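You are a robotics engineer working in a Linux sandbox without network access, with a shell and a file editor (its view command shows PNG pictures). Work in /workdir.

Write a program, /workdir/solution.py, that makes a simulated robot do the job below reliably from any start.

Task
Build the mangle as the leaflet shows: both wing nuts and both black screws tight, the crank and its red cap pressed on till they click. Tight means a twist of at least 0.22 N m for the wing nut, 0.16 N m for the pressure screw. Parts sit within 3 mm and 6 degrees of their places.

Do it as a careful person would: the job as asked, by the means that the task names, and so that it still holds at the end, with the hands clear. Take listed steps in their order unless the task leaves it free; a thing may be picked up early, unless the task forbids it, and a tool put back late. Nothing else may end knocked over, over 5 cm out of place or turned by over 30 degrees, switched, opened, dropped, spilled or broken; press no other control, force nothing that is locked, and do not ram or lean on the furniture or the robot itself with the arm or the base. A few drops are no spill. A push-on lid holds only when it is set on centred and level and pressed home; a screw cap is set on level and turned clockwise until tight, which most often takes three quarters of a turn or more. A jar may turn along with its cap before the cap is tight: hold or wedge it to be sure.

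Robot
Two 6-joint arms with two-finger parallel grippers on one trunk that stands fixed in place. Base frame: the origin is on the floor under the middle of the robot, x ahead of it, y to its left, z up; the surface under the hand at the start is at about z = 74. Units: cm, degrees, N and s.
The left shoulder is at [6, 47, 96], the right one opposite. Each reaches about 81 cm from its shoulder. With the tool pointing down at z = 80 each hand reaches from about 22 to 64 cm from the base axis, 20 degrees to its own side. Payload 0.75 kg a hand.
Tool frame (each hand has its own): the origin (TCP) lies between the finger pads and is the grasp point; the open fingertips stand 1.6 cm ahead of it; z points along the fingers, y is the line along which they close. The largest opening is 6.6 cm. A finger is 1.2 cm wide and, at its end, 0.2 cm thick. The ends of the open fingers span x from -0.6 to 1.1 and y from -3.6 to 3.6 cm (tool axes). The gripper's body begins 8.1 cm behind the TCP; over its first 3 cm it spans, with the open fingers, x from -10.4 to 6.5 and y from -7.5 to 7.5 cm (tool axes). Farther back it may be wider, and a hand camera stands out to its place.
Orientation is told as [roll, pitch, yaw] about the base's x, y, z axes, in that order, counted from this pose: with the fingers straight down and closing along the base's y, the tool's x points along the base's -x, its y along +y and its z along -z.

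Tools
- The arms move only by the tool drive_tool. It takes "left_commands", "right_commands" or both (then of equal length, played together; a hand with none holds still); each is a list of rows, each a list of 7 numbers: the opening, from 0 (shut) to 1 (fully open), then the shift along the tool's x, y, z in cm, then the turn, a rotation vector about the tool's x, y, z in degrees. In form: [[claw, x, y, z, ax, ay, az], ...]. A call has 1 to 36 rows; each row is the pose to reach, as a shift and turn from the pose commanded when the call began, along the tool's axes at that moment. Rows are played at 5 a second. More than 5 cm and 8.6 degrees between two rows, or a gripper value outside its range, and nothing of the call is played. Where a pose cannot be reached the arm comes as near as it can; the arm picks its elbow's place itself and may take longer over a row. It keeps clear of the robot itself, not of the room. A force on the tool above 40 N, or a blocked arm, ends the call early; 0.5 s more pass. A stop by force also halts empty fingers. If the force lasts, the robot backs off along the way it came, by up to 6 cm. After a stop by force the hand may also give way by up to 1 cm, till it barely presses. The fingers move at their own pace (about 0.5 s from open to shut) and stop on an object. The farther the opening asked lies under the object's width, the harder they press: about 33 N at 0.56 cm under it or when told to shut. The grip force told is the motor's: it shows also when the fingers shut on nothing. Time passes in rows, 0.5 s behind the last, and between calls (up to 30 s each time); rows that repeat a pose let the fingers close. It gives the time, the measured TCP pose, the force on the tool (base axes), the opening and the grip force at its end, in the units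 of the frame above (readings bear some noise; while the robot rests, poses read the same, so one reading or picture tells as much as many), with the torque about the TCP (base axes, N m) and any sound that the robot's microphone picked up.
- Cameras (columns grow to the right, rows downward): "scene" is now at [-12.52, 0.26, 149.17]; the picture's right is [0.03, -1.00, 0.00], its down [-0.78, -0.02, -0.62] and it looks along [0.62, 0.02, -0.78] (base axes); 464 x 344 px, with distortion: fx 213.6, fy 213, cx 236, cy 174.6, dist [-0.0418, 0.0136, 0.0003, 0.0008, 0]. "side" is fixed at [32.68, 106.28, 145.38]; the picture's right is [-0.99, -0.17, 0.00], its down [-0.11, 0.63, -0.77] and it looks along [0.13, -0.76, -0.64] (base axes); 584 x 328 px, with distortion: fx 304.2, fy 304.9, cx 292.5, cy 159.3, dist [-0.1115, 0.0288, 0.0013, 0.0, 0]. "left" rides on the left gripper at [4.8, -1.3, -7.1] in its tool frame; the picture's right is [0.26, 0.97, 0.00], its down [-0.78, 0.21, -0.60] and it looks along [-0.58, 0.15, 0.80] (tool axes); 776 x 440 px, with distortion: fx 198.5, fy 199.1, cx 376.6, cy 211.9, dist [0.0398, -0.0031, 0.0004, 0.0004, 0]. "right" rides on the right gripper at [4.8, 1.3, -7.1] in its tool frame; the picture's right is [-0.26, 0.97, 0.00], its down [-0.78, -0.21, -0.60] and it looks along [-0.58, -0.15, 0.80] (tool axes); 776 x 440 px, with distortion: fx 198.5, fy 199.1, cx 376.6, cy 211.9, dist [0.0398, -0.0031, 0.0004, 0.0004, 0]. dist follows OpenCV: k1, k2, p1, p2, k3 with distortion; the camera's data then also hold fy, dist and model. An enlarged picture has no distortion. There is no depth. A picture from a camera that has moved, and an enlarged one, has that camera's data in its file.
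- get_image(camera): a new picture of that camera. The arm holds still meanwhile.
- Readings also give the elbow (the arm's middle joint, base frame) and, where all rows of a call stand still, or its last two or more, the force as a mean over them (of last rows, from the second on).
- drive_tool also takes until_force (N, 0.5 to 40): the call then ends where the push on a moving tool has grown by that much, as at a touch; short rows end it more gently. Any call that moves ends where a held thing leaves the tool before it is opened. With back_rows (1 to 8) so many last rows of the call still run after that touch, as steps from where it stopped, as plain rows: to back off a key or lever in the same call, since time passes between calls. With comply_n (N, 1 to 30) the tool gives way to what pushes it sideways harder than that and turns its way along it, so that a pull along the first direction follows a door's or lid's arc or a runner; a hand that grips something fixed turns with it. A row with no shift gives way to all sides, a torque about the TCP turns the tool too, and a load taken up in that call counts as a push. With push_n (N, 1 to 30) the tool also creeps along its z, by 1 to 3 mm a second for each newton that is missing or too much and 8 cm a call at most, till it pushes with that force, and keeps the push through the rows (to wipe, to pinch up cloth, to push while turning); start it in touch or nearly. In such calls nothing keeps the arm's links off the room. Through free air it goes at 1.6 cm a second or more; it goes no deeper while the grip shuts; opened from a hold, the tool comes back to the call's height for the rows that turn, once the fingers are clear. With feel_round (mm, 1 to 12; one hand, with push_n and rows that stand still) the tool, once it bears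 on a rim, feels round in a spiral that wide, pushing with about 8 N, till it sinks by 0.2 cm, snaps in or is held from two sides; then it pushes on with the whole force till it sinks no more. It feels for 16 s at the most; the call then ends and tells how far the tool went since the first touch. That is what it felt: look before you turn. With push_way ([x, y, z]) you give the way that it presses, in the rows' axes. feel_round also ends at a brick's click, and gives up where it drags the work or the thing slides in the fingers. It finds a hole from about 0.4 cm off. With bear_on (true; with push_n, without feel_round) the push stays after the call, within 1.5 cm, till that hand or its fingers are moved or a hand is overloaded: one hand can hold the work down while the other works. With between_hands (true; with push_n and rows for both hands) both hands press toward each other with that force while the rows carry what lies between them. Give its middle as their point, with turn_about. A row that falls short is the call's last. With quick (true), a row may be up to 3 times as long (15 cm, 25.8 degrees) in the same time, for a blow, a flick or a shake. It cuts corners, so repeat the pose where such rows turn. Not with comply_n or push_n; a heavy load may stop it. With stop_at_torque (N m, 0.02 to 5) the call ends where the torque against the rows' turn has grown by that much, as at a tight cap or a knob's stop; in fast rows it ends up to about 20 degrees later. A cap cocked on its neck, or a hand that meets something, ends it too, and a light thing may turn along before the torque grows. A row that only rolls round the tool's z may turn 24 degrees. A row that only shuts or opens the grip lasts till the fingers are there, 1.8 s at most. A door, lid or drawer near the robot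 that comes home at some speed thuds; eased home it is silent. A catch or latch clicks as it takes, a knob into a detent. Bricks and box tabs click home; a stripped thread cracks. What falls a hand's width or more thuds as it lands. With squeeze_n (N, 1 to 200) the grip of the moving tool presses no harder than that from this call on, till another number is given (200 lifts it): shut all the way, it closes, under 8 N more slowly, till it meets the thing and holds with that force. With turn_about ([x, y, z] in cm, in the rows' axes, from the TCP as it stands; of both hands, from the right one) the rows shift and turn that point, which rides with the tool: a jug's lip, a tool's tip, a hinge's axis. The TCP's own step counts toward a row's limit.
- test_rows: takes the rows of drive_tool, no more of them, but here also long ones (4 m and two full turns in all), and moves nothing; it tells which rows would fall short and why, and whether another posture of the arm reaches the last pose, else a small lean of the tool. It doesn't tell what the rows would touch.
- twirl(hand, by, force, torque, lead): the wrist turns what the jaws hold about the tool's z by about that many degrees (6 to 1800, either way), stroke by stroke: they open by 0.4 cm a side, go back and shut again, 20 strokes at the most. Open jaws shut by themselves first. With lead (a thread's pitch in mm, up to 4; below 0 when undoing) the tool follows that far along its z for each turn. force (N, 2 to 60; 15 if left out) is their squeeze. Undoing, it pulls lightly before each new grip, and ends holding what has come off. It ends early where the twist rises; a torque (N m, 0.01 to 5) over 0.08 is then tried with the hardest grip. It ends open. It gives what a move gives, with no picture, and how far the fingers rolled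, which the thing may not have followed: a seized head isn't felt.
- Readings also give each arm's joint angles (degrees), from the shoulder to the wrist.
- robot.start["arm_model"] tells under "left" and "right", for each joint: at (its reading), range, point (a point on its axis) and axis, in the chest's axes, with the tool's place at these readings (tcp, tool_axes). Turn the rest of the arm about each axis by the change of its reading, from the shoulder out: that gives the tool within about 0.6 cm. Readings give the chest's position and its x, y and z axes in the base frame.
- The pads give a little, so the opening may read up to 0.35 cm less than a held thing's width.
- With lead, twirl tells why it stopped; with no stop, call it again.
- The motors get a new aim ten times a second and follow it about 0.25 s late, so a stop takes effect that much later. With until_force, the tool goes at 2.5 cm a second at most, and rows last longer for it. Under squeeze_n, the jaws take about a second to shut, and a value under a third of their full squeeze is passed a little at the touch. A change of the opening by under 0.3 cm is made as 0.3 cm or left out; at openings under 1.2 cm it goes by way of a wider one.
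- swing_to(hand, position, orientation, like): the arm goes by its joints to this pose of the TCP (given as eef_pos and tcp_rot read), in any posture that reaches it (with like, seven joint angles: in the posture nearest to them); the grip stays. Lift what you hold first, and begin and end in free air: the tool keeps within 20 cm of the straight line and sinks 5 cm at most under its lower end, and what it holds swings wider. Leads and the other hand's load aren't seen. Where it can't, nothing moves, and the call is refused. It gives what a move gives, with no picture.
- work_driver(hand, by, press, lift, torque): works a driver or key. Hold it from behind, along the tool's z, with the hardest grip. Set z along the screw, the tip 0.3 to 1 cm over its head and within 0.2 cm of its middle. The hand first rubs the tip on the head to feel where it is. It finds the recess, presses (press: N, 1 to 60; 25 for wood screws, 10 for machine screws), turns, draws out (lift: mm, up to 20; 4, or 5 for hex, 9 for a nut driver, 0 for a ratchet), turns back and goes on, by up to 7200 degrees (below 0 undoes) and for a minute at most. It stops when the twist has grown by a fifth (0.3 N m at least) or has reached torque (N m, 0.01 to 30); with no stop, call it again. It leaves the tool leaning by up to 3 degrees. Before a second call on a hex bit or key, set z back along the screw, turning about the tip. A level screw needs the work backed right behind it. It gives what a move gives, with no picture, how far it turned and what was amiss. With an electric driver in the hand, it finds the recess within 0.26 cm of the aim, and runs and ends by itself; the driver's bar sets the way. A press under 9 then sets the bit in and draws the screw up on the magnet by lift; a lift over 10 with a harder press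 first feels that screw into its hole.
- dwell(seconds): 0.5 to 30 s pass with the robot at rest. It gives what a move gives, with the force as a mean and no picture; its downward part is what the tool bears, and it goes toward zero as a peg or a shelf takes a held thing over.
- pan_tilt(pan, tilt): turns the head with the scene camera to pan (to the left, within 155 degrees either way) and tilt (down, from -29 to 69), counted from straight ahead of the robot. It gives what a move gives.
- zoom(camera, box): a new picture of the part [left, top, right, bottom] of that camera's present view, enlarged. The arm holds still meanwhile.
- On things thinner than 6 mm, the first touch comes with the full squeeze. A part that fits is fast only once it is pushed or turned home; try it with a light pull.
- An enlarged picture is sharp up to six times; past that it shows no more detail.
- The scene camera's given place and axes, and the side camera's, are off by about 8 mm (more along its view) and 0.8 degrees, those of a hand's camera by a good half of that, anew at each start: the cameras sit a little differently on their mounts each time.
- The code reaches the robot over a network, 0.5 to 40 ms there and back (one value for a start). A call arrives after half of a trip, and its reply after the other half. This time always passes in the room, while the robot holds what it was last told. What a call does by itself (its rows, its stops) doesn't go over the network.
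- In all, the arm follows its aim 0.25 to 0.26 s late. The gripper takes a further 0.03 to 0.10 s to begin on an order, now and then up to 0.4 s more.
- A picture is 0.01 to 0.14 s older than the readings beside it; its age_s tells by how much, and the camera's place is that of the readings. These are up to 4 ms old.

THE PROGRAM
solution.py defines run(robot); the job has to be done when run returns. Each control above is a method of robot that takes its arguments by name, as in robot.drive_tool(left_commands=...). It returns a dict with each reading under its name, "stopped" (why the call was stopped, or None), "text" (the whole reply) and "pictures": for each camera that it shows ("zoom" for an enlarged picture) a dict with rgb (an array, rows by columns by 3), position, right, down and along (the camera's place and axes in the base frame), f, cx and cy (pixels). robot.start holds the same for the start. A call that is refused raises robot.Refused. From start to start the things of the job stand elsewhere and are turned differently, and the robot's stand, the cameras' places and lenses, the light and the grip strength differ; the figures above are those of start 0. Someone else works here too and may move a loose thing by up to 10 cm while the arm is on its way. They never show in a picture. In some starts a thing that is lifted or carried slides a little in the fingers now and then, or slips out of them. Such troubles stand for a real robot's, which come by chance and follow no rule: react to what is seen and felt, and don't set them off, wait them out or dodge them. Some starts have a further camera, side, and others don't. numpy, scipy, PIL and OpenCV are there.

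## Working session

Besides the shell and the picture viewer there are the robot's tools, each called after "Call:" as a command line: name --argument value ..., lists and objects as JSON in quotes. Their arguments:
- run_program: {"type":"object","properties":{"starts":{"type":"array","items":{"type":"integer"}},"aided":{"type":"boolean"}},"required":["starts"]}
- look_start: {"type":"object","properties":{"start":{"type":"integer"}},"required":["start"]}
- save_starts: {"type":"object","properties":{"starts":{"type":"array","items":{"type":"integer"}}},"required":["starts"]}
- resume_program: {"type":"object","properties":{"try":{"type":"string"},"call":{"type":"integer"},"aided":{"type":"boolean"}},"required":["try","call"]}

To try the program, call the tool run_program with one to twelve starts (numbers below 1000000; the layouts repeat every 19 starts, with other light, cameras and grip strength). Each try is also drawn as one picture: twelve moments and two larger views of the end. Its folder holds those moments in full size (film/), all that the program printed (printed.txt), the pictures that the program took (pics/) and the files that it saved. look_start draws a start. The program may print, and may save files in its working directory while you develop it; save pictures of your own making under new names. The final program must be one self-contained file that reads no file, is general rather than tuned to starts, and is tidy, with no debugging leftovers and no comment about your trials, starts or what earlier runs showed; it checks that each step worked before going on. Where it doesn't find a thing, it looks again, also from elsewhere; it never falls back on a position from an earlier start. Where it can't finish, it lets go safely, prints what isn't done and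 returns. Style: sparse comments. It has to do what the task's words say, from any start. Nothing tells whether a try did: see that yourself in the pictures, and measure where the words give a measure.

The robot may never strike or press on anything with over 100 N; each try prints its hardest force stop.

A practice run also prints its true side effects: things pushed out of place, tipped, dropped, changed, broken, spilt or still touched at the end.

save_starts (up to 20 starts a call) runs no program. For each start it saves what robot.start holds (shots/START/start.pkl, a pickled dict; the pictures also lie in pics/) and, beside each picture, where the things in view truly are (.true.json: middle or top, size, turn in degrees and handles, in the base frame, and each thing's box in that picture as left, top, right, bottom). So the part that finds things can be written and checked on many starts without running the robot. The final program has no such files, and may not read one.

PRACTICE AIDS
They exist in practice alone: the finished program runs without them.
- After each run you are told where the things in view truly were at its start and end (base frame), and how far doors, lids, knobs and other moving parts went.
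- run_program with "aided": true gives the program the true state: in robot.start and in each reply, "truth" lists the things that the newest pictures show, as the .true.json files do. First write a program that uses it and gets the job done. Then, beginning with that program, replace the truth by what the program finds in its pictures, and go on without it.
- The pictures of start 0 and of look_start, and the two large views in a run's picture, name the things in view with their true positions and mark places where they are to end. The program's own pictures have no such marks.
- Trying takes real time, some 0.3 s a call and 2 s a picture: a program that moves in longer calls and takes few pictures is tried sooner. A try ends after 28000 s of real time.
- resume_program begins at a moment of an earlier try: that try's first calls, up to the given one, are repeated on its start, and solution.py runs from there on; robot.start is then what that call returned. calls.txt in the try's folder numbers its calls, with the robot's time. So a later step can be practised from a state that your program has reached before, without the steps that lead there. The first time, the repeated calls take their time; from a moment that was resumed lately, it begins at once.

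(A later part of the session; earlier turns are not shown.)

```bash
cd /workdir/dev; sed -n 331,700p hands.py
```

```text
        if room[0] < 0.5 or room[1] < 0.2:
            return None
        return (min(room[0], 2.5) + 2 * min(room[1], 1.0) + 0.5 * min(arm.spare(T), 4) - angle(T[:3, 2], -EZ) / 15
                - (abs(qs[0][5]) / 110) ** 2 + self.unrest * self.dice.normal())

    def options(self, arm, thing, candidates, place=None, first=False):
        """The grasps that can be made on a thing, the best first, each with the opening to come with."""
        cloud = self.world.cloud(self.world.parts_of(thing) if thing.name != 'block' else [thing])
        found = []
        for G in candidates:
            for extra in (1.8, 0.9):
                opening = min(span(thing.name, G) + extra, OPEN)
                value = self.rate(arm, (thing.T if place is None else place) @ G, cloud, opening)
                if value is not None:
                    found.append((value + extra, G, opening))
            if found and first:
                break
        return sorted(found, key=lambda f: -f[0])

    def take(self, arm, thing, G, opening):
        """Grips a thing and lifts it a little. False if it has to be planned anew."""
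        self.use(arm)
        planned = thing.T @ G
        views = [backed(planned, h) @ shift(x, 0, 0) for h, x in ((11, 6), (8, 7), (10, 0), (8, 0)) if thing.kind.size > 5]
        cloud, wide = self.world.cloud(), max(opening, 4.6)
        arm.travel(next((P for P in views if arm.solve(P) is not None and arm.room(P, cloud, wide).min() > 1.5),
                        backed(planned, 6)), wide)
        if not (self.inspect(arm, thing) > 0.3 if thing.within(self.world.frame) else self.spot(arm, thing)):
            raise Lost
        T = thing.T @ G
        if gap(T, planned)[0] > 1.5 or self.rate(arm, T, self.world.cloud([thing]), opening, slack=0.4) is None:
            return False
        arm.claw = opening / OPEN
        clear = min(TIP - apply(inv(G), thing.shape.vertices)[:, 2].min(), 2.0) + 0.5
        if views:
            arm.line(backed(T, 6))
        arm.line(backed(T, clear))
        arm.settle(backed(T, clear), 0.15, tries=2)
        arm.line(backed(T, 0.3), 0.6)
        arm.settle(T, 0.08, tries=3)
        arm.claw = 0.0
        arm.relax(0.6, squeeze_n=HOLDS[thing.name][0])
        self.log(f'take {thing.name} {arm.side} miss {np.round(untwist(inv(T) @ arm.T), 2)} opening {arm.opening} settle {arm.misses}')  #DBG
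        if not max(widths(thing.name, thing.T, T, range(-30, 31, 10)).min() - 0.45, 0.08) < arm.opening < span(thing.name, G) + 0.45:
            arm.grip(opening)
            arm.line(backed(T, 6))
            return False
        seat = inv(G)
        seat[[0, 2], 3] += (inv(arm.T) @ T)[[0, 2], 3]
        thing.source, thing.grasp, thing.width, free = thing.T, G, arm.opening, thing.host is None
        thing.attach(arm, seat)
        if thing.name == 'screw' and not free and thing.source[2, 3] > TABLE + 8:
            arm.trace(undoing(thing.T, arm.T), False)
        up, back, cloud = self.above(arm, arm.T, 4.0), backed(arm.T, 4.0), self.world.cloud(arm=arm)
        rooms = [min(arm.room(blend(arm.T, P, s), cloud, arm.opening, arm.load()).min() for s in (0.5, 1)) for P in (up, back)]
        arm.line(back if free and rooms[0] < min(rooms[1] - 0.3, 0) and arm.reaches(back) else up)
        return True

    def above(self, arm, T, height):
        """A pose straight above another, or drawn in toward the shoulder where the reach ends."""
        inward = unit((arm.chain.base - T[:3, 3]) * (1, 1, 0))
        poses = (pose(inward * d + height * EZ) @ T for d in np.arange(0, 6, 0.5))
        return next((P for P in poses if arm.solve(P, slack=0.4, fixed=True) is not None), T)

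    def free_map(self, points):
        """A function that gives the distance of places on the table from some points and from the edge."""
        low, size = np.array([10, -70]), np.array([320, 720])
        taken = np.ones(size, bool)
        cells = np.round((points[:, :2] - low) * 4).astype(int)
        taken[tuple(cells[((cells >= 0) & (cells < size)).all(1)].T)] = False
        grid = np.moveaxis(np.mgrid[:size[0], :size[1]], 0, 2).reshape(-1, 2) / 4 + low
        free = np.minimum(ndimage.distance_transform_edt(taken) / 4, self.world.inland(grid).reshape(size) + 0.7)
        return lambda p: free[tuple(np.moveaxis(np.clip(np.round((p[..., :2] - low) * 4).astype(int), 0, size - 1), -1, 0))]

    def fitter(self, thing):
        """The arm that puts a thing in."""
        return self.right if thing.name in ('crank', 'cap') else self.left

    def free_places(self, thing, rest, avoid=None, leftward=0.0):
        """Poses on the table where a thing would lie clear of all others, and how handy they are for its fitter."""
        kind, cloud = thing.kind, self.world.cloud(self.world.parts_of(thing))
        free = self.free_map(cloud if avoid is None else np.vstack([cloud, avoid]))
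        tall = cloud[cloud[:, 2] > TABLE + 8]
        grid = np.mgrid[22:64:1.5, -36:96:1.5].reshape(2, -1).T
        spare = 60.0 - np.linalg.norm(grid - self.fitter(thing).chain.base[:2], axis=1)
        apart = cKDTree(tall[:, :2]).query(grid)[0]
        merit = (0.6 * np.minimum(spare - 0.3 * kind.size, 3.5) + 0.4 * np.minimum(apart, 11) + leftward * np.minimum(grid[:, 1], 70)
                 - 0.02 * np.linalg.norm(grid - thing.T[:2, 3], axis=1) - 0.2 * np.maximum(spare - 32, 0))
        poses, merits = [], []
        for yaw in range(0, 360, 30 if kind.size < 6 else 15):
            lying = turn(0, 0, yaw) @ kind.rests[rest]
            outline = apply(lying, kind.cloud)[:, :2]
            outline = outline[np.unique(np.round(outline / 0.8), axis=0, return_index=True)[1]]
            room = free(grid[:, None] + outline).min(1)
            poses.append(np.tile(lying, ((room > 1.8).sum(), 1, 1)))
            poses[-1][:, :2, 3] = grid[room > 1.8]
            merits.append((merit + 0.7 * np.minimum(room, 4))[room > 1.8])
        return np.vstack(poses), np.concatenate(merits)

    def plan_shift(self, thing, usable, **wishes):
        """Chooses an arm, a grasp and a place for a thing, with the thing as near to upright as can be.
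        The place is a usable one, or one where it can be turned further, or else one from which its fitter can go on."""
        kind, upright_now = thing.kind, thing.T[2, 2] > 0.99
        for any_way in (False, True):
            makers = [shifting_grasps, rough_grasps] if any_way or not upright_now else [shifting_grasps]
            every = [(value - 2 * (not square) - (make is rough_grasps), arm, G, opening)
                     for make in makers for lean in LEANS + (50, 56) * any_way for candidates in [make(thing.name, thing.T, lean)]
                     for arm in (self.left, self.right)
                     for value, G, opening in self.options(arm, thing, candidates)[:5 if upright_now else None]
                     for square in [steady(thing.name, thing.T, G)] if square or upright_now or any_way]
            for rest in sorted(kind.on_table, key=lambda n: -kind.rests[n][2, 2]):
                fair = [(*way, S) for way in every for S in [standing(kind, rest, way[2])] if S is not None]
                plan = fair and self.match_place(thing, fair, *self.free_places(thing, rest, **wishes), usable)
                if plan:
                    return plan
        return None

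    def match_place(self, thing, ways, places, merits, usable):
        cloud = self.world.cloud(self.world.parts_of(thing))
        values = np.full((len(ways), len(places) + 1), -np.inf)
        for row, (value, arm, G, _, S) in zip(values[:, :-1], ways):
            tools = places @ (S @ G)
            spare = arm.chain.upper + arm.chain.fore - np.linalg.norm(tools[:, :3] @ (0, 0, -arm.chain.hand, 1) - arm.chain.base, axis=1)
            aim = np.einsum('ij,ij->i', tools[:, :2, 0], places[:, :2, 3] - arm.chain.base[:2]) / (81 - spare)
            row[spare > 1.3] = (0.6 * value + merits + 0.4 * np.minimum(spare, 4) - 0.5 * aim)[spare > 1.3]
        for test in (lambda place: usable(place) or self.can_turn(thing, place),
                     lambda place: self.can_shift(thing, [self.fitter(thing)], place)):
            left = values.copy()
            for _ in range(200):
                i, j = np.unravel_index(left.argmax(), left.shape)
                if np.isinf(left[i, j]):
                    break
                _, arm, G, opening, S = ways[i]
                near = np.abs(places[:, :2, 3] - places[j, :2, 3]).max(1) < 2
                same = near & (np.abs(places[:, :3, :3] - places[j, :3, :3]).max((1, 2)) < 0.15)
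                if self.rate(arm, places[j] @ S @ G, cloud, opening, hover=4.0) is None:
                    left[i, :-1][same] = -np.inf
                elif test(places[j]):
                    return arm, G, opening, places[j] @ S
                else:
                    left[:, :-1][:, same if thing.kind.period or abs(places[j, 2, 2]) < 0.99 else near] = -np.inf
        return None

    def can_turn(self, thing, place):
        """Whether a thing that lay at a place could be taken so as to be set down more upright."""
        least = max(place[2, 2] + 0.1, 0.99 if place[2, 2] > -0.15 else -0.1)
        rests = [n for n in thing.kind.on_table if thing.kind.rests[n][2, 2] > least]
        candidates = END_GRASPS if thing.name == 'board' and rests else turning_grasps(thing.name, place, rests)
        return any(value > -2 for arm in (self.left, self.right) for value, _, _ in self.options(arm, thing, candidates, place))

    def can_shift(self, thing, arms=None, place=None):
        T = thing.T if place is None else place
        return any(self.options(arm, thing, shifting_grasps(thing.name, T, lean), T, True)
                   for lean in LEANS for arm in arms or (self.left, self.right))

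    def landing(self, arm, thing, place, cloud, opening):
        """The tool's pose for setting a thing down; one that has turned far in the pads rights itself on the table."""
        poses = (place @ blend(inv(thing.seat), thing.grasp, share) for share in (0, 0.5, 1))
        return next((T for T in poses if self.rate(arm, T, cloud, opening, hover=4.0, slack=0.5) is not None), None)

    def set_down(self, arm, thing, place, opening):
        """Sets a held thing on the table."""
        cloud = self.world.cloud(self.world.parts_of(thing))
        for look in (True, False):
            T = self.landing(arm, thing, place, cloud, opening)
            if T is None:
                return False
            droop = max(np.min(apply(place, thing.shape.vertices)[:, 2]) - np.min(apply(T @ thing.seat, thing.shape.vertices)[:, 2]), 0)
            if look:
                arm.travel(self.above(arm, T, 3.5 + droop))
                self.holds(arm, thing)
        arm.line(raised(T, 0.7 + droop))
        arm.line(raised(T, -0.1), 0.3)
        arm.settle(raised(T, -0.1), 0.2, tries=1)
        seen = arm.T @ inv(T) @ place
        arm.grip(opening)
        thing.lay(levelled(seen, place))
        arm.line(backed(arm.T, 4.0))
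        return True

    def put_back(self, arm, thing):
        """Sets a held thing down to take it anew: a roller where it lay, a screw on its side, others at a free place."""
        cloud = self.world.cloud(self.world.parts_of(thing))
        opening = min(span(thing.name, thing.grasp) + 0.9, OPEN)
        places = [thing.source] if 'roller' in thing.name and thing.source[2, 3] < TABLE + 3 else []
        for rest in thing.kind.on_table:
            found, merits = self.free_places(thing, rest)
            places += list(found[np.argsort(-merits)[:600]])
        tries = (place for place in places if self.landing(arm, thing, place, cloud, opening) is not None)
        if not any(self.set_down(arm, thing, place, opening) for place in islice(tries, 3)):
            raise Trouble(f'no place to set down the {thing.name}')

    def holds(self, arm, thing, sight=None):
        """Checks that a thing is still in the hand, and finds how it sits there."""
        if arm.opening < max(thing.width - 0.55, 0.08):
            raise Lost
        sight, seat = sight or self.sight_of(arm, thing, 1.0), thing.seat
        A, along = carry(inv(seat)), 0.005 if thing.kind.size > 5 else 0.04
        loose, tight = (np.linalg.inv(A @ np.diag(s) ** 2 @ A.T) for s in ([0.25, 0.04, 0.2, 1.0, 4.0, 1.0],
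                                                                         [along, 0.03, 0.04, 0.4, 0.6, 0.4]))
        fit, slid = self.world.track(sight, thing, tight, 0.1), [self.world.track(sight, thing, loose, 0.35)]
        for tilt in (-45, -30, -15, 15, 30, 45) if max(fit.score, slid[0].score) < 0.33 else ():
            thing.seat = PADS @ turn(0, tilt, 0) @ inv(PADS) @ seat
            slid.append(self.world.track(sight, thing, loose, 0.5))
        slid, thing.seat = max(slid, key=lambda f: f.score * (f.count > 0.5 * fit.count)), seat
        self.log(f'holds {thing.name} {fit.score:.2f} {untwist(sight.lens @ fit.T @ inv(thing.seat))} {slid.score:.2f} {untwist(sight.lens @ slid.T @ inv(thing.seat))}', sight, [thing], slid if slid.score > fit.score + 0.06 else fit)  #DBG
        if slid.score > fit.score + (0.06 if thing.kind.size > 5 else 0.025):
            fit = slid
        if fit.score > 0.25:
            thing.seat = sight.lens @ fit.T

    def back_off(self):
        """Draws the working hand back after a stop."""
        arm = self.busy or self.left
        self.log('back off')  #DBG
        with suppress(Bump, Lost, Trouble):
            if not arm.load() and arm.opening < 4:
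                arm.grip(arm.opening + 1.0)
            straight = not arm.load() and arm.solve(backed(arm.T, 3), slack=0.4) is not None
            arm.line(backed(arm.T, 3) if straight else self.above(arm, arm.T, 3))

    def persist(self, thing, action, what):
        """Repeats an action till it works, with ever more varied plans, and looks for the thing whenever it is lost."""
        for attempt in range(8):
            self.unrest = 0.4 * max(attempt - 1, 0)
            try:
                if action():
                    self.unrest = 0.0
                    return
            except (Bump, Barred) as error:
                self.log(f'note {error!r}')  #DBG
                self.back_off()
            except Lost as lost:
                self.regain(lost.args[0] if lost.args else thing)
        raise Trouble(f'could not {what} the {thing.name}')

    def plan_overturn(self, board):
        """The arm, grasp, opening, place and way down to it for turning a board back on its underside, or None."""
        cloud = self.world.cloud([board])
        ways = [(arm, G, opening) for arm in (self.left, self.right) for _, G, opening in self.options(arm, board, END_GRASPS)]
        places, merits = self.free_places(board, 0)
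        for n, (arm, G, opening) in product(np.argsort(-merits)[:400], ways):
            arc = swivel_arc(places[n], G)
            if all(self.rate(arm, P, cloud, 5.0, hover=3.0) is not None for P in arc[::-3]):
                return arm, G, opening, places[n], arc
        return None

    def overturn(self, board, arm, G, opening, place, arc):
        if self.take(arm, board, G, opening):
            arm.travel(self.above(arm, arc[0], 3.0))
            self.holds(arm, board)
            arm.line(arc[0], 0.7)
            arm.grip(0, 8)
            arm.trace(arc, False)
            arm.grip(5.0)
            board.lay(place)
            arm.line(backed(arm.T, 3.0))
            if not self.examine(arm, board):
                raise Lost
        return board.T[2, 2] > 0

    def side_up(self, arm, board):
        """The two sides of a board look alike, but for the bevel at the corners of its tongue. In doubt it counts as overturned."""
        sides, scores = sorted((board.T, board.T @ OVERTURNED), key=lambda T: -T[2, 2]), np.zeros(2)
        for k in (1, -1):
            corner = apply(board.T, (k * 8.5, 3.0, 0.5))
            for bearing in (math.degrees(math.atan2(*(board.T[:2, :2] @ (-k, -0.6))[::-1])), None):
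                sight = self.glance(arm, corner, 3.5, 12, 35, 0, bearing)
                if sight:
                    others = self.world.screens(sight, [board])
                    fits = [self.world.polish(sight, board.kind, T, others, 0.4) for T in sides]
                    scores = np.maximum(scores, [fit.score for fit in fits])
                    self.log(f'side {bearing} {[(round(f.score, 2), f.count) for f in fits]}', sight, [board], fits[0])  #DBG
                    break
        board.lay(sides[int(scores[0] < scores[1] + 0.07)])

    def drag(self, thing):
        """Presses the shut fingers on a thing that no grasp gets at, and draws it to where it has more room."""
        cloud, own = self.world.cloud(self.world.parts_of(thing)), apply(thing.T, thing.kind.cloud)
        others, middle = cKDTree(cloud), apply(thing.T, thing.shape.middle)
        ways = [rot((0, 0, a)) @ EX * 7 for a in range(0, 360, 20)]
        ways = [way for way in ways if self.world.inland(middle + way)[0] > 3]
        ways.sort(key=lambda way: -sum(min(others.query(own + s * way)[0].min(), 8 * s) / s for s in (0.15, 0.3, 0.6, 1)))
        for way, along in product(ways[:4], (0, 0.35, -0.35, 0.7, -0.7)):
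            spot = middle + along * thing.kind.size * thing.T[:3, 0]
            apart = np.linalg.norm((own - spot)[:, :2], axis=1)
            spot[2] = own[apart < apart.min() + 0.7, 2].max()
            touches = [upright(*spot, yaw, lean) @ shift(-PAD_X, 0, -TIP) for _, _, yaw in ROUND for lean in (0, 20, 40)]
            found = [(min(values), arm, T) for arm in (self.left, self.right) for T in touches
                     for values in [[self.rate(arm, P, cloud, 0.0) for P in (T, pose(way) @ T)]] if None not in values]
            if found:
                break
        else:
            raise Trouble(f'no way to move the {thing.name}')
        _, arm, T = max(found, key=lambda f: f[0])
        self.use(arm)
        arm.travel(backed(T, 5), 0.0)
        arm.line(raised(T, 0.5))
        arm.trace([pose(s * way - depth * EZ) @ T for depth, s in [(0, 0), (0.4, 0)] + [(0.7, s / 8) for s in range(9)]], False)
        self.log(f'drag {thing.name} {arm.side} {way} {along} lean {angle(T[:3, 2], -EZ):.0f} {(arm.T - T)[:3, 3] - way} f {arm.force}')  #DBG
        arm.line(self.above(arm, arm.T, 3.0))
        thing.lay(pose(0.8 * way) @ thing.T)
        if not self.examine(arm, thing):
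            raise Lost

    def shift_thing(self, thing, usable, **wishes):
        """Moves a thing to another place on the table; where it may not have come to lie as planned, looks at it."""
        def action():
            if isinstance(thing.host, Arm):
                self.put_back(thing.host, thing)
            plan = thing.name == 'board' and thing.T[2, 2] < -0.9 and self.plan_overturn(thing)
            if plan:
                self.log(f'overturn {plan[0].side} {plan[3][:3, 3]}')  #DBG
                return self.overturn(thing, *plan)
            plan = self.plan_shift(thing, usable, **wishes)
            if plan is None:
                return self.drag(thing)
            arm, G, opening, place = plan
            self.log(f'shift {thing.name} by {arm.side} to {np.round(place[:2, 3])} {yaw_of(place):.0f} lean {angle((thing.T @ G)[:3, 2], -EZ):.0f} tilt {angle(thing.T[:3, 2], EZ):.0f} to {angle(place[:3, 2], EZ):.0f} span {widths(thing.name, thing.T, thing.T @ G, [0])[0]:.1f} {span(thing.name, G):.1f}')  #DBG
            sure = min(thing.T[2, 2], place[2, 2]) > 0.99 and steady(thing.name, thing.T, G)
            done = self.take(arm, thing, G, opening) and self.set_down(arm, thing, place, opening)
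            if not sure and thing.mark and thing.kind.size < 6 and not self.examine(arm, thing):
                raise Lost
            return done
        self.persist(thing, action, 'move')

    def bring(self, thing, wanted):
        """Shifts a thing till its fitter can take it with one of the wanted grasps; gives those it can."""
        for _ in range(8):
            found = self.options(self.fitter(thing), thing, wanted)
            if found:
                return found
            self.shift_thing(thing, lambda place: self.options(self.fitter(thing), thing, wanted, place, True))
        raise Trouble(f'the {thing.name} could not be brought within reach')

    def examine(self, arm, thing):
        """Finds how a thing lies near its known place, from above and from the side that the frame leaves free."""
        world, middle, sights = self.world, apply(thing.T, thing.shape.middle), []
        x, y, _ = apply(inv(world.frame.T), middle)
        free = yaw_of(world.frame.T) + math.degrees(math.atan2(-y, -x * (abs(x) > 10))) if 1 < math.hypot(x, y) < 25 else None
        for views in ([(0, 0, None)], [(40, 0, free), (40, 90, None)]):
            tries = (self.glance(arm, middle, thing.kind.size + 4.5, thing.kind.size + 13, *view) for view in views)
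            sights += islice(filter(None, tries), 1)
        if not sights:
            return False
        score = world.search(sights, thing, middle, 2.5)
        for sight in sights:  #DBG
            self.log(f'search {thing.name} {score:.2f} {thing.T[:3, 3]} {thing.T[2, :3]} {world.values}', sight, [thing])  #DBG
        if score > 0.33 and thing.name == 'cap':
            world.find_bore(sights, thing)
            self.log(f'bore {world.values}')  #DBG
        if score > 0.33 and thing.name == 'board':
            self.side_up(arm, thing)
        if score > 0.33 and thing.name != 'frame' and world.touches(thing, thing.T):
            world.find_perch(sights[0], thing)
            self.log(f'search perch {thing.T[:3, 3]} {thing.T[2, :3]}', sights[0], [thing])  #DBG
        return score > 0.33

    def recover(self, thing):
        """Looks for a thing that has left the hand or its place: nearby, then all over the table."""
        world, arm = self.world, self.busy or self.left
        where = arm.trail if thing.carried_by(arm) else thing.T
        thing.lay(flat(*where[:2, 3], thing.kind.rests[0][2, 3], yaw_of(thing.T)))
        last = thing.T[:3, 3]
        self.log(f'recover {thing.name} near {last}')  #DBG
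        if arm.opening < OPEN - 0.5:
            arm.grip(min(arm.opening + 1.0, OPEN))
        for place, view in self.lookouts(thing, last):
            arm = min((self.left, self.right), key=lambda a: np.linalg.norm(place - a.chain.base) - 15 * (a is arm))
            sight = self.glance(arm, place, 12 + thing.kind.size, *view)
```

```bash
cd /workdir/dev; cat off.py t70.py wk; ./wk 078_start100; ./wk 078_start101; ls ../runs | tail -30
```

```text
# offline helpers: load a saved state with a robot that does nothing
from job import *
import harness,glob
Job.log=lambda self,text,*a,**k: print(text)
def state(run,step):
    J=harness.load(glob.glob(f'/workdir/runs/{run}*')[0]+f'/state_{step}.pkl')
    for a in (J.left,J.right): a.__dict__.setdefault('clicks',0); a.__dict__.setdefault('burden',0)
    J.__dict__.setdefault('unrest',0.0); J.__dict__.setdefault('dice',np.random.default_rng(0))
    return J
from off import *
import json,glob
J=state('078_start100','walk_frame')
w=J.world
for st in ((36.3,13.8,-108),(36.3,14.1,-107.2),(37.1,13.5,-108.1)):
    w.frame.lay(stand(np.array(st))); here=np.array(st)
    h=J.hindrances(here)
    print(st,'reach',J.reach_left(here).round(1),'room',J.elbow_room(J.small_things())(here).round(1),'hind',h and [t.name for t in h], [J.right.solve(stand(here)@shaft_grasp(x)) for x in (13,19)])
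    g,h=J.choose_stand(3.5); print('   goal',g,[t.name for t in h])
    for n,(horn,path) in zip(range(4),J.plan_tows(g,1.2)):
        G=J.horn_grasp(horn,path); print('     ',horn,state_of(path[-1]),G is not None and (G[:3,3],angle(G[:3,2],-EZ)))
for f in sorted(glob.glob('/workdir/runs/077_start100/pics/*left.json')):
    d=json.load(open(f)); n=int(f.split('/')[-1][:3])
    if n>215: print(n,d['position'],np.round(d['along'],2),end=' | ' )
#!/bin/bash
./lg $1 | sed '/saved walk_frame/q' | grep -a "\] walk\|\] tow\|lifted 16\|\] frame \|stopped\|note\|recover\|shift\|Trouble\|failed" | sed 's/^\[[0-9]* [0-9]*s\] //; s/\(\.[0-9]\)[0-9]/\1/g; s/ goal.*//; s/frame .* off the guess/off/; s/  */ /g; s/lifted 16.2/up/' | awk '/^walk/{printf "\n"} {printf "%s | ",substr($0,1,70)}' ; echo
shift top bar by left to [44. 69.] 180 lean 0 tilt 0 to 0 span 2.6 2.6 | shift pan by right to [34. 10.] 90 lean 0 tilt 0 to 0 span 0.3 0.3 | 
walk [57.1 8.2 -92.2] reach -15.6 | shift brass bearing by left to [34. 58.] 150 lean 24 tilt 0 to 0 span  | tow L 45 to [54.7 6.3 -78.3] | up [-0. 0.0 0.0] 0.5 f [5.7 -3.4 -17.7] | towed [-0.7 -1.0 0.3] f [-1. 5.8 -13.2] 1.4 | towed [0.2 -0.1 0.3] f [-3.4 8.9 -14.7] 1.4 | off [-0.0 0.3 0.3] | 
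walk [54.7 6.5 -78. ] reach -16.1 | tow L 35 to [47.4 10.2 -70.9] | up [-0. 0.0 0.0] 0.3 f [2.5 -1.2 -18.2] | towed [-1.5 1.6 -1.3] f [17.4 -13.1 -12.7] 1.4 | towed [-0.6 1.0 -1.4] f [18.6 -17.2 -5. ] 1.3 | off [0.1 1.4 -0.9] | 
walk [49.5 9.3 -73.0] reach -11.0 | tow L 35 to [49.8 9.5 -74.6] | up [-0.0 0.0 0.0] 0.2 f [5.1 -3.9 -18.4] | towed [0.4 0.4 0.2] f [-4.1 -2.6 -13. ] 1.4 | towed [0.2 0.3 0.2] f [-2.9 -5.6 -16.1] 1.4 | off [-0.0 0.0 0.0] | 
walk [49.6 9.3 -73.5] reach -11.0 | tow L 35 to [48.2 10.0 -72.0] | up [-0.0 0.0 0.0] 0.2 f [3. -3.2 -19.2] | towed [-0.8 0.3 0.2] f [14.7 -10.4 -21.3] 1.3 | towed [0.0 0.0 0.0] f [12.6 -11.1 -22.4] 1.4 | off [-0. 0.0 -0.2] | 
walk [48.2 10.0 -72.3] reach -9.6 | tow R 45 to [47.9 10.0 -73.7] | up [-0.0 0.1 0.1] 0.6 f [-3.2 10.6 -22.2] | towed [-0.7 0.1 0.3] f [10.4 -17.5 -10.5] 1.4 | towed [-0.2 0.0 0.3] f [12.9 -21.5 -10.6] 1.4 | off [0.0 0.0 -0.1] | 
walk [48.0 10.0 -73.6] reach -9.4 | tow R 35 to [43.3 12.7 -98.6] | up [0.0 0.0 0.1] 0.8 f [-1.7 3.5 -18. ] | towed [0.0 0.9 0.1] f [2.1 -9.5 -14.6] 1.4 | towed [0.7 0.2 0.1] f [2.1 -12. -16. ] 1.3 | towed [0.7 0.2 0.1] f [-1.6 -8.3 -14.8] 1.3 | off [0.3 0.5 -2.3] | 
walk [43.0 11.9 -101. ] reach -2.9 | tow L 45 to [40.1 12.1 -90.9] | up [-0.0 0.0 0.0] 0.4 f [-1.4 -1. -14.6] | towed [-0.1 0.6 0.2] f [6.5 -6.9 -23. ] 1.4 | towed [-0.0 0.6 0.2] f [7.4 -11.9 -24.9] 1.4 | towed [0.1 -0.0 0.0] f [7.3 -12. -25.6] 1.4 | off [0.0 0.0 -0.4] | 
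walk [40.0 12.0 -91.4] reach -1.8 | tow R 0 to [38.0 14.2 -105.2] | up [0.0 0.1 0.2] 0.3 f [-4.8 8.9 -24.3] | towed [0.4 1.1 0.5] f [5. -12.5 -12.7] 1.4 | towed [1.0 0.6 0.4] f [3.5 -18.7 -14.1] 1.4 | towed [1.4 0.3 0.4] f [-2.4 -14.5 -18.3] 1.3 | off [0.1 0.5 -2.8] | 
walk [37.1 13.5 -108.1] reach 2.4 | 
shift top bar by left to [43. 70.] -150 lean 0 tilt 0 to 0 span 2.6 2. | shift pan by right to [37. 15.] 90 lean 24 tilt 0 to 0 span 0.3 0.3 |  [77] drive_tool stopped=stopped in row 6 (left hand): the force on th | note Bump() |  [88] drive_tool stopped=stopped in row 3 (left hand): the force on th | note Bump() | shift pan by left to [37. 21.] -75 lean 24 tilt 3 to 0 span 0.3 0.3 | 
walk [58.2 19.0 -101.8 ] reach -10.8 | tow L 0 to [46.3 19.4 -69.8] | up [-0.0 -0.0 0.1] 0.2 f [-4.3 -1.2 -22.2] | towed [-1.6 -0.9 0.4] f [16. -2.4 -12.7] 1.4 | towed [0.3 0.0 0.1] f [11.7 -2.4 -22.8] 1.5 | locate failed 0.2 n 1080 <33> | recover frame near [47.5 20.8 74. ] | 
walk [49.0 21.5 -58.0] reach -12.8 | tow L 35 to [46.8 19.7 -48.3] | up [-0.0 -0.1 0.1 ] 0.4 f [2. -2.4 -21.3] | towed [-0.8 -0.0 0.1 ] f [8. -0.6 -23.2] 1.3 | towed [-0.4 0.1 0.1 ] f [13. -4.4 -21.8] 1.3 | off [0.1 0.1 0.2 ] | 
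walk [47.5 19.5 -48.1] reach -17.1 | tow R 35 to [40.6 20.5 -80.0] | up [-0.0 -0.0 0.0] 0.4 f [5.1 -5.5 -19.4] | towed [-0.3 0.4 0.1] f [4. -9.7 -16.1] 1.4 | towed [0.3 0.1 0.1] f [4.3 -10.2 -19. ] 1.4 | off [0.3 0.5 -1.6] | 
walk [40.8 20.0 -81.7] reach 2.5 | tow R 0 to [38.1 21.8 -95.6 ] | up [-0.0 0.0 0.0] 0.4 f [0.2 -2.7 -22. ] | towed [0.3 1.1 0.2] f [3. -11.9 -13.4] 1.4 | towed [1.1 0.6 0.1] f [2.5 -14. -16.7] 1.3 | towed [1.1 0.5 0.0] f [-5.2 -12.4 -15.9] 1.4 | off [0.0 0.3 -2.5] | 
walk [37.3 21.0 -98.1] reach 6.7 | 
074_start25
074_start27
074_start29
074_start32
074_start33
074_start40
074_start43
075_start0
075_start14
075_start3
075_start4
075_start7
075_start9
076_start35
076_start36
076_start37
076_start48
076_start52
076_start59
076_start71
077_start100
077_start101
078_start100
078_start101
078_start102
078_start103
078_start104
078_start106
078_start119
078_start138
```

```bash
cd /workdir/dev; sed -n 700,760p hands.py; sed -n 282,372p job.py
```

```text
            sight = self.glance(arm, place, 12 + thing.kind.size, *view)
            score = world.search([sight], thing, place, 14) if sight else 0
            self.log(f'search {thing.name} {score:.2f} {thing.T[:3, 3]} {thing.T[2, :3]}')  #DBG
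            if score > 0.27 and self.examine(arm, thing):
                return True
        return False

    def lookouts(self, thing, last):
        """Places to look at for a thing, and from where: near its last place, where the head finds it, and round the frame."""
        frame, distance = self.world.frame, 16 + thing.kind.size
        yield last, (distance, 15, 0)
        yield last, (distance + 2, 15, 90)
        if self.world.search([self.overview()], thing, np.array([48.0, 22.0]), (26, 72)) >= 0.3:
            yield thing.T[:3, 3], (distance + 4, 15, 0)
        yield last, (distance + 6, 15, -90)
        sides = [(apply(frame.T, (x, y, 0)), yaw_of(frame.T) + a) for x, y, a in ((0, -8, 90), (0, 8, -90), (15, 0, 180), (-15, 0, 0))]
        for place, bearing in sorted(sides, key=lambda side: np.linalg.norm(side[0] - last)):
            yield place, (distance + 4, 25, 0, bearing)
        yield last, (distance + 8, 15, 45)

    def regain(self, thing):
        arm, frame = self.busy or self.left, self.world.frame
        if thing.host is arm and thing.source[2, 3] > TABLE + 8 and gap(arm.trail @ thing.seat, thing.source)[0] < 12:
            thing.attach(frame, inv(frame.T) @ thing.source)
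        if isinstance(thing.host, Thing) and thing.within(frame):
            self.back_off()
            if self.inspect(arm, thing) > 0.3:
                return
        if not self.recover(thing):
            raise Trouble(f'lost the {thing.name}')
                return True
            if not self.seated(arm, thing, seat) and not thing.within(self.world.frame):
                return False
        raise Trouble(f'the {thing.name} does not click')

    def wind(self, thing, pads):
        """Turns a held nut or screw stroke by stroke; gives the turns made, and whether it has come tight."""
        arm, (stroke, wide, tight, expected, _), idle, turned = self.left, WINDINGS[thing.name], [], 0.0
        start = arm.chain.sign * arm.q[5]

        def done():
            return arm.chain.sign * arm.q[5] - start

        while turned < 360 * (expected + 2):
            if arm.roll(stroke - done(), stop_at_torque=0.45 * tight)['stopped']:
                arm.grip(0, 40)
                for _ in range(12):
                    arm.send([arm.command @ turn(0, 0, 2.5)] * 2)
                    self.log(f'  step {done():.1f} {arm.moment[2] - np.median(idle or [0.08]):.2f} f {arm.force} o {arm.opening}')  #DBG
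                    if arm.moment[2] - np.median(idle or [0.08]) > 1.4 * tight:
                        return (turned + done()) / 360, True
                if done() < stroke - 20:
                    continue
            else:
                idle = (idle + [arm.moment[2]])[:5]
            self.log(f'  stroke {turned + done():.0f} m {arm.moment[2]} f {arm.force} o {arm.opening} {arm.T[:3, 3] - pads(turned / 360)}')  #DBG
            back = stroke * round(done() / stroke)
            turned, start = turned + done(), start + done() - back
            if abs(arm.force[2]) > 4:
                arm.relax()
            arm.grip(wide)
            arm.roll(-back)
            goal = pose(pads(turned / 360), arm.T[:3, :3])
            if arm.miss(goal, [(0, 0, 0)]) > 0.2:
                arm.settle(goal, 0.15, tries=2)
            arm.grip(0, 15)
        return turned / 360, False

    def tighten(self, thing, foot):
        """Winds a nut or a screw down to a place. Unless it comes tight after the due turns, a picture has to show it there."""
        arm, frame, total = self.left, self.world.frame, 0.0
        stroke, wide, _, expected, tip = WINDINGS[thing.name]

        def pads(turns):
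            return apply(frame.T, foot + (0, 0, tip + TIP + PITCH * max(expected - total - turns, 0) * (thing.name == 'screw')))

        def action():
            nonlocal total
            if not thing.within(frame) and not thing.carried_by(arm):
                raise Trouble(f'the {thing.name} has come off')
            if not thing.carried_by(arm):
                self.use(arm)
                T = self.rolled(pose(pads(0), DOWN), -stroke / 2)
                T = turn(0, 0, -wrap(yaw_of(T[:, 1:]) - yaw_of(thing.T[:, 1:]), thing.kind.period) * (thing.name != 'screw')) @ T
                arm.travel(backed(pose(pads(0), T[:3, :3]), 5), wide + 0.2)
                self.locate(arm)
                T = pose(pads(0), T[:3, :3])
                arm.line(backed(T, 1.5))
                arm.settle(T, 0.1, tries=3)
                arm.grip(0, 15)
                arm.line(raised(arm.T, -0.2))
            thing.attach(frame, flat(*foot, yaw_of(inv(frame.T) @ thing.T)))
            before = yaw_of(inv(thing.T) @ arm.T)
            turns, tight = self.wind(thing, pads)
            total += turns
            self.log(f'turns {turns:.2f} {tight}')  #DBG
            arm.relax()
            arm.grip(wide)
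            thing.seat = flat(*foot, yaw_of(inv(frame.T) @ arm.T) - before + 30 * (thing.name != 'screw'))
            arm.line(self.above(arm, arm.T, 4.0))
            self.stack(arm)  #DBG
            return tight and (abs(total - expected) < 1 or self.seated(arm, thing, Seat(thing.seat, 0.7, 4.0), (0, -20, 20), 0.4))
        self.persist(thing, action, 'tighten')

    def rolled(self, T, angle):
        """A pose turned about the tool's axis so that the left arm's last joint is at an angle."""
        arm = self.left
        P = next(P for P in (T, T @ turn(0, 0, 90)) if arm.solve(P) is not None)
        return P @ turn(0, 0, angle - arm.chain.sign * arm.solve(P)[5])

    def stack(self, arm):  #DBG
        if 'truth' in arm.reply:  #DBG
            import harness  #DBG
            self.log('stack ' + harness.report(arm.reply['truth']))  #DBG

    def truth(self, arm, thing):  #DBG
        items = arm.reply.get('truth', [])  #DBG
        if items:  #DBG
            mid = apply(thing.T, (thing.kind.low + thing.kind.high) / 2) + (self.world.frame.T[:3, 3] * (-1, -1, 0))  #DBG
            frame = [x['centre'] for x in items if 'frame' in x['name']]  #DBG
            for x in items:  #DBG
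```

```bash
cd /workdir/dev; cat arm.py
```

```text
from world import *

# ---------------------------------------------------------------- an arm

OPEN = 6.6
STIFFNESS = np.array([1.3, 8.0, 3.3, 1.1, 1.15, 0.3])  # N m for each degree


def upright(x, y, z, yaw=0.0, lean=0.0):
    """A tool pose with the fingers down, leaning back over the camera's side."""
    return pose((x, y, z), rot((0, 0, yaw)) @ rot((0, -lean, 0)) @ DOWN)


def raised(T, height, up=EZ):
    return pose(height * up) @ T


class Arm:
    """Moves one arm to true poses: it allows for the errors of its joints and for their sag and friction."""
    sigmas = np.array([0.4, 0.4, 0.5, 1.5, 2.0, 1.7, 0.8, 0.8, 0.8, 0.3, 0.3, 0.3])

    def __init__(self, robot, side, world):
        self.robot, self.side, self.world = robot, side, world
        self.chain = Chain(robot.start, side)
        self.errors, self.doubt = np.zeros(12), np.diag(self.sigmas ** 2)
        self.fix = np.eye(4)
        self.bias, self.drift, self.stiction = np.zeros(6), np.zeros(6), np.ones(6)
        self.clicks, self.burden = 0, 0.0
        self.read(robot.start)
        self.command, self.adrift = self.chain.forward(self.q), True
        self.claw, self.trail = 1.0, self.command
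        self.lens = View(robot.start['pictures'][side])
        self.told_mount = inv(read_pose(robot.start, side)) @ self.lens.told
        self.mount, self.tint = self.told_mount, None

    def read(self, reply):
        self.reply = reply
        self.q = np.array(reply[self.side + '_joint angles'])[[0, 1, 3, 4, 5, 6]]
        exact = self.chain.inverse(read_pose(reply, self.side), self.q)
        if exact is not None and np.abs(exact - self.q).max() < 8:
            self.q = exact
        self.opening = reply[self.side + '_opening']
        self.clicks += any(word in str(reply.get('heard')) for word in ('snap', 'click'))
        self.force = np.array(reply[self.side + '_ft_force'])
        self.moment = np.array(reply[self.side + '_moment'])
        return reply

    # kinematics

    def footing(self):
        return pose(self.chain.base) @ twist(self.errors[6:]) @ pose(-self.chain.base)

    def forward(self, q):
        return self.footing() @ self.chain.forward(q + self.errors[:6])

    def rates(self, q):
        q = q + self.errors[:6]
        T = self.chain.forward(q)
        return np.c_[carry(pose(R=T[:3, :3].T)) @ self.chain.jacobian(q), carry(inv(T) @ pose(self.chain.base))]

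    @property
    def T(self):
        return self.fix @ self.forward(self.q)

    def solve(self, T, near=None, slack=0.6, fixed=False):
        T = inv(self.fix @ self.footing() if fixed else self.footing()) @ T
        q = self.chain.inverse(T, None if near is None else near + self.errors[:6], slack)
        return None if q is None else q - self.errors[:6]

    def reaches(self, T):
        return self.solve(T, self.q, 0.3, True) is not None

    def spare(self, T):
        """How much farther the wrist could reach."""
        return self.chain.upper + self.chain.fore - np.linalg.norm(apply(T, (0, 0, -self.chain.hand)) - self.chain.base)

    # clearance

    def load(self):
        return [(t.kind, inv(self.T) @ t.T) for t in self.world.things if t.carried_by(self)]

    def room(self, T, cloud, opening, load=()):
        """The clearance of the gripper's body, of the fingers and of the load at a tool pose."""
        near = cloud[((cloud - apply(T, (0, 0, -4))) ** 2).sum(1) < 24 ** 2]
        local = apply(inv(T), np.vstack([near, T[:3, 3] + 40]))
        corners = apply(T, np.vstack([BODY.vertices, (0, 0, TIP)]))
        body = min(BODY.distance(local).min(), corners[:-1, 2].min() - TABLE, (corners - DECK[2])[:, ::2].max(1).min())
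        beside = np.c_[local[:, 0], np.abs(local[:, 1]) - opening / 2, local[:, 2]]
        beside = beside[(np.abs(beside - (0, 1, -3.5)) < (7, 6, 9.5)).all(1)]
        tips = FINGERS[0].distance(beside).min() if len(beside) else 4.0
        ends = np.vstack([FINGERS[0].solids[0] + (0, opening / 2, 0), FINGERS[1].solids[0] - (0, opening / 2, 0)])
        tips = min(tips, apply(T, ends)[:, 2].min() - TABLE + 0.4)
        held = 9.0
        for kind, seat in load:
            p = apply(inv(seat), local)
            held = min(held, apply(T @ seat, kind.cloud)[:, 2].min() - TABLE,
                       *(np.maximum(low - p, p - high).max(1).min() for low, high in kind.boxes))
        return np.array([body, tips, held])

    def between(self, a, b, step=4.0, swing=7.0):
        n = max(1, math.ceil(np.abs(b - a).max() / swing))
        while True:
            qs = [a + (b - a) * i / n for i in range(n + 1)]
            poses = [self.chain.forward(q) for q in qs]
            worst = max(max(d / step, w / swing) for d, w in map(gap, poses, poses[1:]))
            if worst <= 1:
                return qs[1:]
            n = math.ceil(n * worst)

    def hoisted(self, q, height, draw=0.0):
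        """Joint angles with the wrist raised to a height and drawn in as far as that needs."""
        T = self.chain.forward(q)
        w = apply(T, (0, 0, -self.chain.hand)) - self.chain.base
        z = max(w[2], height - self.chain.base[2])
        r = math.hypot(*w[:2])
        scale = max(min(r - draw, math.sqrt(max(59.5 ** 2 - z * z, 400))), min(r, 20)) / r
        return self.chain.inverse(pose(w * (scale, scale, 0) + (0, 0, z) - w) @ T, q)

    def reared(self, q, height):
        """Joint angles with the tool straight above where it was, and leaning toward the shoulder as far as that needs."""
        T = self.chain.forward(q)
        T = raised(T, max(height - apply(T, (0, 0, -self.chain.hand))[2], 0))
        axis = unit(np.cross(T[:3, 3] - self.chain.base, EZ))
        poses = (pose(T[:3, 3], rot(lean * axis) @ T[:3, :3]) for lean in range(0, 40, 3))
        return next((self.chain.inverse(P, q) for P in poses if self.spare(P) > 1.0), None)

    def route(self, goal, opening):
        cloud, load = self.world.cloud(arm=self), self.load()

        def room(q):
            return self.room(self.forward(q), cloud, opening, load)

        ends = [(self.forward(q)[:3, 3], room(q)) for q in (self.q, goal)]

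        def free(q, growth):
            p = self.forward(q)[:3, 3]
            need = np.min([np.minimum(r - 0.2 + growth * np.linalg.norm(p - at), 0.8 + 8 * growth) for at, r in ends], axis=0)
            return (room(q) >= need).all()

        lifts = (self.hoisted, self.reared, lambda q, z: self.hoisted(q, z, 6))
        tries = [[]] + [[lift(self.q, z), lift(goal, z)] for lift in lifts for z in range(102, 140, 4)]
        plain = sum(all(q is not None for q in stops) for stops in tries)
        rng = np.random.default_rng(0)
        for _ in range(60):
            tries.append([self.hoisted(q + rng.normal(0, [6, 0, 0, 0, 8, 10]), rng.uniform(104, 135), rng.uniform(0, 18))
                          for q in (self.q, goal)])
        tries = [stops for stops in tries if all(q is not None for q in stops)]
        for growth, count in ((0.15, plain), (0.06, plain), (0.1, None), (0.02, None)):
            for stops in tries[:count]:
                path = [q for a, b in zip([self.q] + stops, stops + [goal]) if np.abs(a - b).max() > 0.05
                        for q in self.between(a, b)] or [goal]
                halves = [(a + b) / 2 for a, b in zip([self.q] + path, path)]
                if all(free(q, growth) for q in path[:-1] + halves):
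                    return path
        raise Barred(f'no free way for the {self.side} arm')

    # motion

    def band(self, q):
        """The middle and the half width of the range in which a joint may rest off its command."""
        points, axes, T = self.chain.frames(q)
        weight = 2.5 * (points[2] - points[1]) + 1.5 * (points[3] - points[2]) + 10 * T[:3, 2]
        g = np.cross(weight, -EZ) @ axes[1] / 30
        hand = np.cross(T[:3, 2], -EZ) @ axes.T
        middle = np.array([0, 0.08 + 0.3 * g, 0.7, 0.4 * hand[3], 0.4 * hand[4], -0.05])
        half = np.array([0.22, 0.33 + 0.125 * abs(g), 0.63, 0.2, 0.25, 0.42])
        sag = self.burden * np.cross(axes, T[:3, 3] - points)[:, 2] / 100 / STIFFNESS
        return middle + self.bias + self.drift - sag, half * self.stiction

    def send(self, poses, claws=None, **options):
        """Plays commanded poses; after a stop, the command is taken to be where the arm has got to."""
        claws = [self.claw] * len(poses) if claws is None else claws
        rows, last = [], self.command
        for T, claw in zip(poses, claws):
            d, w = gap(last, T)
            rolls = d < 1e-3 and angle(last[:3, 2], T[:3, 2]) < 0.01
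            n = max(1, math.ceil(max(d / 4.9, w / (23.5 if rolls else 8.5))))
            rows += [(claw, blend(last, T, (i + 1) / n)) for i in range(n)]
            last = T
        for i in range(0, len(rows), 36):
            part, back = rows[i:i + 36], inv(self.command)
            steps = [[float(v) for v in (claw, *untwist(back @ T))] for claw, T in part]
            reply = self.read(self.robot.drive_tool(**{self.side + '_commands': steps}, **options))
            self.claw, self.trail = part[-1][0], self.T
            if reply['stopped']:
                line = [blend(a, b, s) for a, b in zip([self.command] + [T for _, T in part], [T for _, T in part])
                        for s in np.linspace(0, 1, 9)]
                here = self.chain.forward(self.q - self.band(self.q)[0])
                self.command, self.adrift = min(line, key=lambda T: np.dot(gap(T, here), (1, 0.1))), True
                if 'now the measured one' in reply['stopped']:
                    self.command = read_pose(reply, self.side)
                if 'left the tool' in reply['stopped']:
                    self.trail = part[max(np.argmin([gap(T, here)[0] for _, T in part]) - 3, 0)][1]
                    raise Lost
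                if 'passed its limit' in reply['stopped'] or 'blocked' in reply['stopped']:
                    raise Bump
                return reply
            self.command = part[-1][1]
            if self.opening < 0.08 and self.load():
                self.trail = part[0][1]
                raise Lost
            if 'out of reach' in reply['text']:
                self.command, self.adrift = self.chain.forward(self.q - self.band(self.q)[0]), True
                self.resync()
                raise Bump
        return reply

    def follow(self, path, learn=True, **options):
        """Takes the joints along a path, each led by as much as it lags."""
        aim = self.chain.inverse(self.command, self.q)
        lag = self.q - aim if aim is not None else self.band(self.q)[0]
        length = gap(self.chain.forward(self.q), self.chain.forward(path[-1]))[0] + 0.1 * np.abs(path[-1] - self.q).max()
        self.drift *= math.exp(-length / 4)
        poses, way, last = [], np.zeros(6), self.q
        for q in path:
            middle, half = self.band(q)
            moves = np.abs(q - last) > 0.04
            way = np.where(moves, np.sign(q - last), way)
            lag = np.where(way != 0, middle - way * half, np.clip(lag, middle - 1.3 * half, middle + 1.3 * half))
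            last = np.where(moves, q, last)
            poses.append(self.chain.forward(q - lag))
        reply = self.send(poses, **options)
        if learn and not reply['stopped']:
            miss = np.clip(np.where(way != 0, self.q - path[-1], 0), -0.8, 0.8)
            self.drift += 0.8 * miss
            if length > 3:
                self.bias += 0.1 * miss
                self.stiction = np.clip(self.stiction - 0.06 * way * miss / half * self.stiction, 0.4, 2.0)
        return reply

    def resync(self):
        """Tells the robot the command afresh."""
        q = self.chain.inverse(self.command, self.q)
        if q is not None:
            self.swing(q)

    def swing(self, q):
        T = self.chain.forward(q)
        angles = Rotation.from_matrix(T[:3, :3] @ DOWN).as_euler('xyz', degrees=True)
        try:
            self.read(self.robot.swing_to(hand=self.side, position=T[:3, 3].tolist(), orientation=angles.tolist(),
                                          like=np.insert(q, 2, 0).tolist()))
            self.command, self.adrift = T, False
        except self.robot.Refused:
            pass

    def travel(self, T, opening=None, slack=0.6):
        """Goes to a pose by a free way."""
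        goal = self.solve(T, slack=slack)
        if goal is None:
            raise Barred(f'out of the {self.side} arm\'s reach')
        path = self.route(goal, max(self.opening, opening or 0))
        self.fix = np.eye(4)
        if opening is not None:
            self.claw = opening / OPEN
        before = path[-2] if len(path) > 1 else self.q
        if self.follow(path[:-1] + [0.3 * before + 0.7 * goal, goal])['stopped']:
            raise Bump
        if self.adrift:
            self.resync()

    def line(self, T, step=2.0, learn=True, **options):
        """Goes straight to a pose."""
        start = self.T
        d, w = gap(start, T)
        n = max(1, math.ceil(max(d / step, w / 6)))
        return self.trace([blend(start, T, (i + 1) / n) for i in range(n)], learn, **options)

    def trace(self, poses, learn=True, **options):
        path = [self.q]
        for T in poses:
            path.append(self.solve(T, path[-1], 0.15, True))
            if path[-1] is None:
                raise Barred(f'out of the {self.side} arm\'s reach')
        return self.follow(path[1:], learn, **options)

    def relax(self, share=1.0, **options):
        """Brings the command toward where the arm is, so that it neither presses nor creeps on."""
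        self.send([blend(self.command, self.chain.forward(self.q - self.band(self.q)[0]), share)], **options)

    def push(self, T, way, force):
        """Leads the joints past a pose, at which the tool is held up, by as much as gives a force."""
        q = self.solve(T, self.q, 0.0, True)
        if q is None:
            raise Barred(f'out of the {self.side} arm\'s reach')
        J, (middle, half) = self.chain.jacobian(q), self.band(q)
        lead = np.degrees(force * way @ J[:3]) / 100 / STIFFNESS
        lead += half * np.tanh(2 * np.linalg.solve(J, np.r_[way, 0, 0, 0])) * min(force / 4, 1)
        most = 6.8 / np.linalg.norm(J[:3, 0])
        lead[0] = np.clip(lead[0], -most, most)
        goal = self.chain.forward(q - middle + lead)
        return self.send([blend(self.command, goal, s) for s in (0.35, 0.7, 1, 1, 1)])

    def miss(self, T, points, up=EZ):
        """How far points of the tool are off a pose; the way along which it is to go counts less."""
        off = apply(T, points) - apply(self.T, points)
        return np.linalg.norm(off - 0.55 * np.outer(off @ up, up), axis=-1).max()

    def settle(self, T, tolerance=0.07, points=((0, 0, TIP),), tries=5, up=EZ):
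        """Creeps to a pose until the given points of the tool are within a tolerance."""
        self.misses = []  #DBG
        for n in range(tries):
            self.misses.append(round(float(self.miss(T, points, up)), 2))  #DBG
            if self.miss(T, points, up) < tolerance * (1 + 0.25 * n) and gap(self.T, T)[1] < 1.0:
                return
            self.line(T)
        self.misses.append(round(float(self.miss(T, points, up)), 2))  #DBG

    def rub(self, T, a, b, turns=3):
        """Rubs round a pose in a widening spiral with the half axes a and b."""
        s = np.arange(1, 8 * turns + 1) / 8
        steps = (0.25 + 0.75 * s / turns)[:, None] * (np.outer(np.cos(2 * np.pi * s), a) + np.outer(np.sin(2 * np.pi * s), b))
        return self.trace([P for P in (pose(step) @ T for step in (*steps, -0.3 * a, 0 * a)) if self.reaches(P)], False)

    def roll(self, degrees, **options):
        """Turns the last joint alone, clockwise as seen from behind the hand."""
        return self.send([self.command @ turn(0, 0, degrees * s) for s in (0.5, 1)], **options)

    def grip(self, opening, squeeze=None):
        self.claw = min(opening / OPEN, 1.0)
        return self.send([self.command], **({} if squeeze is None else {'squeeze_n': squeeze}))

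    # the hand's camera

    def look(self, point=None, half=0.0):
        """A picture from the hand, enlarged round a point if that gains anything."""
        window = None
        if point is not None:
            p = apply(inv(self.T @ self.mount), point)
            ball = p + half * np.array([unit(np.cross(p, (math.cos(a), math.sin(a), 0))) for a in np.arange(8) * np.pi / 4])
            uv, size = self.lens.project(ball), np.array([self.lens.w, self.lens.h])
            zoom = min(5.0, *size / np.ptp(uv, axis=0))
            if zoom > 1.3 and p[2] > 1:
                low = np.clip((uv.min(0) + uv.max(0) - size / zoom) / 2, 0, size - size / zoom)
                window = [int(v) for v in (*low, *(low + size / zoom))]
        if window is None:
            picture = self.robot.get_image(camera=self.side)['pictures'][self.side]
        else:
            picture = self.robot.zoom(camera=self.side, box=window)['pictures']['zoom']
        view = View(picture, self.tint)
        q = self.chain.inverse(view.told @ inv(self.told_mount), self.q)
        self.creep = None if q is None else q - self.q  #DBG
        if q is not None and 0.03 < np.abs(q - self.q).max() < 3:
            self.q = q
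        return Sight(view, self, self.q, self.mount, fingers(inv(self.mount), self.opening))
```

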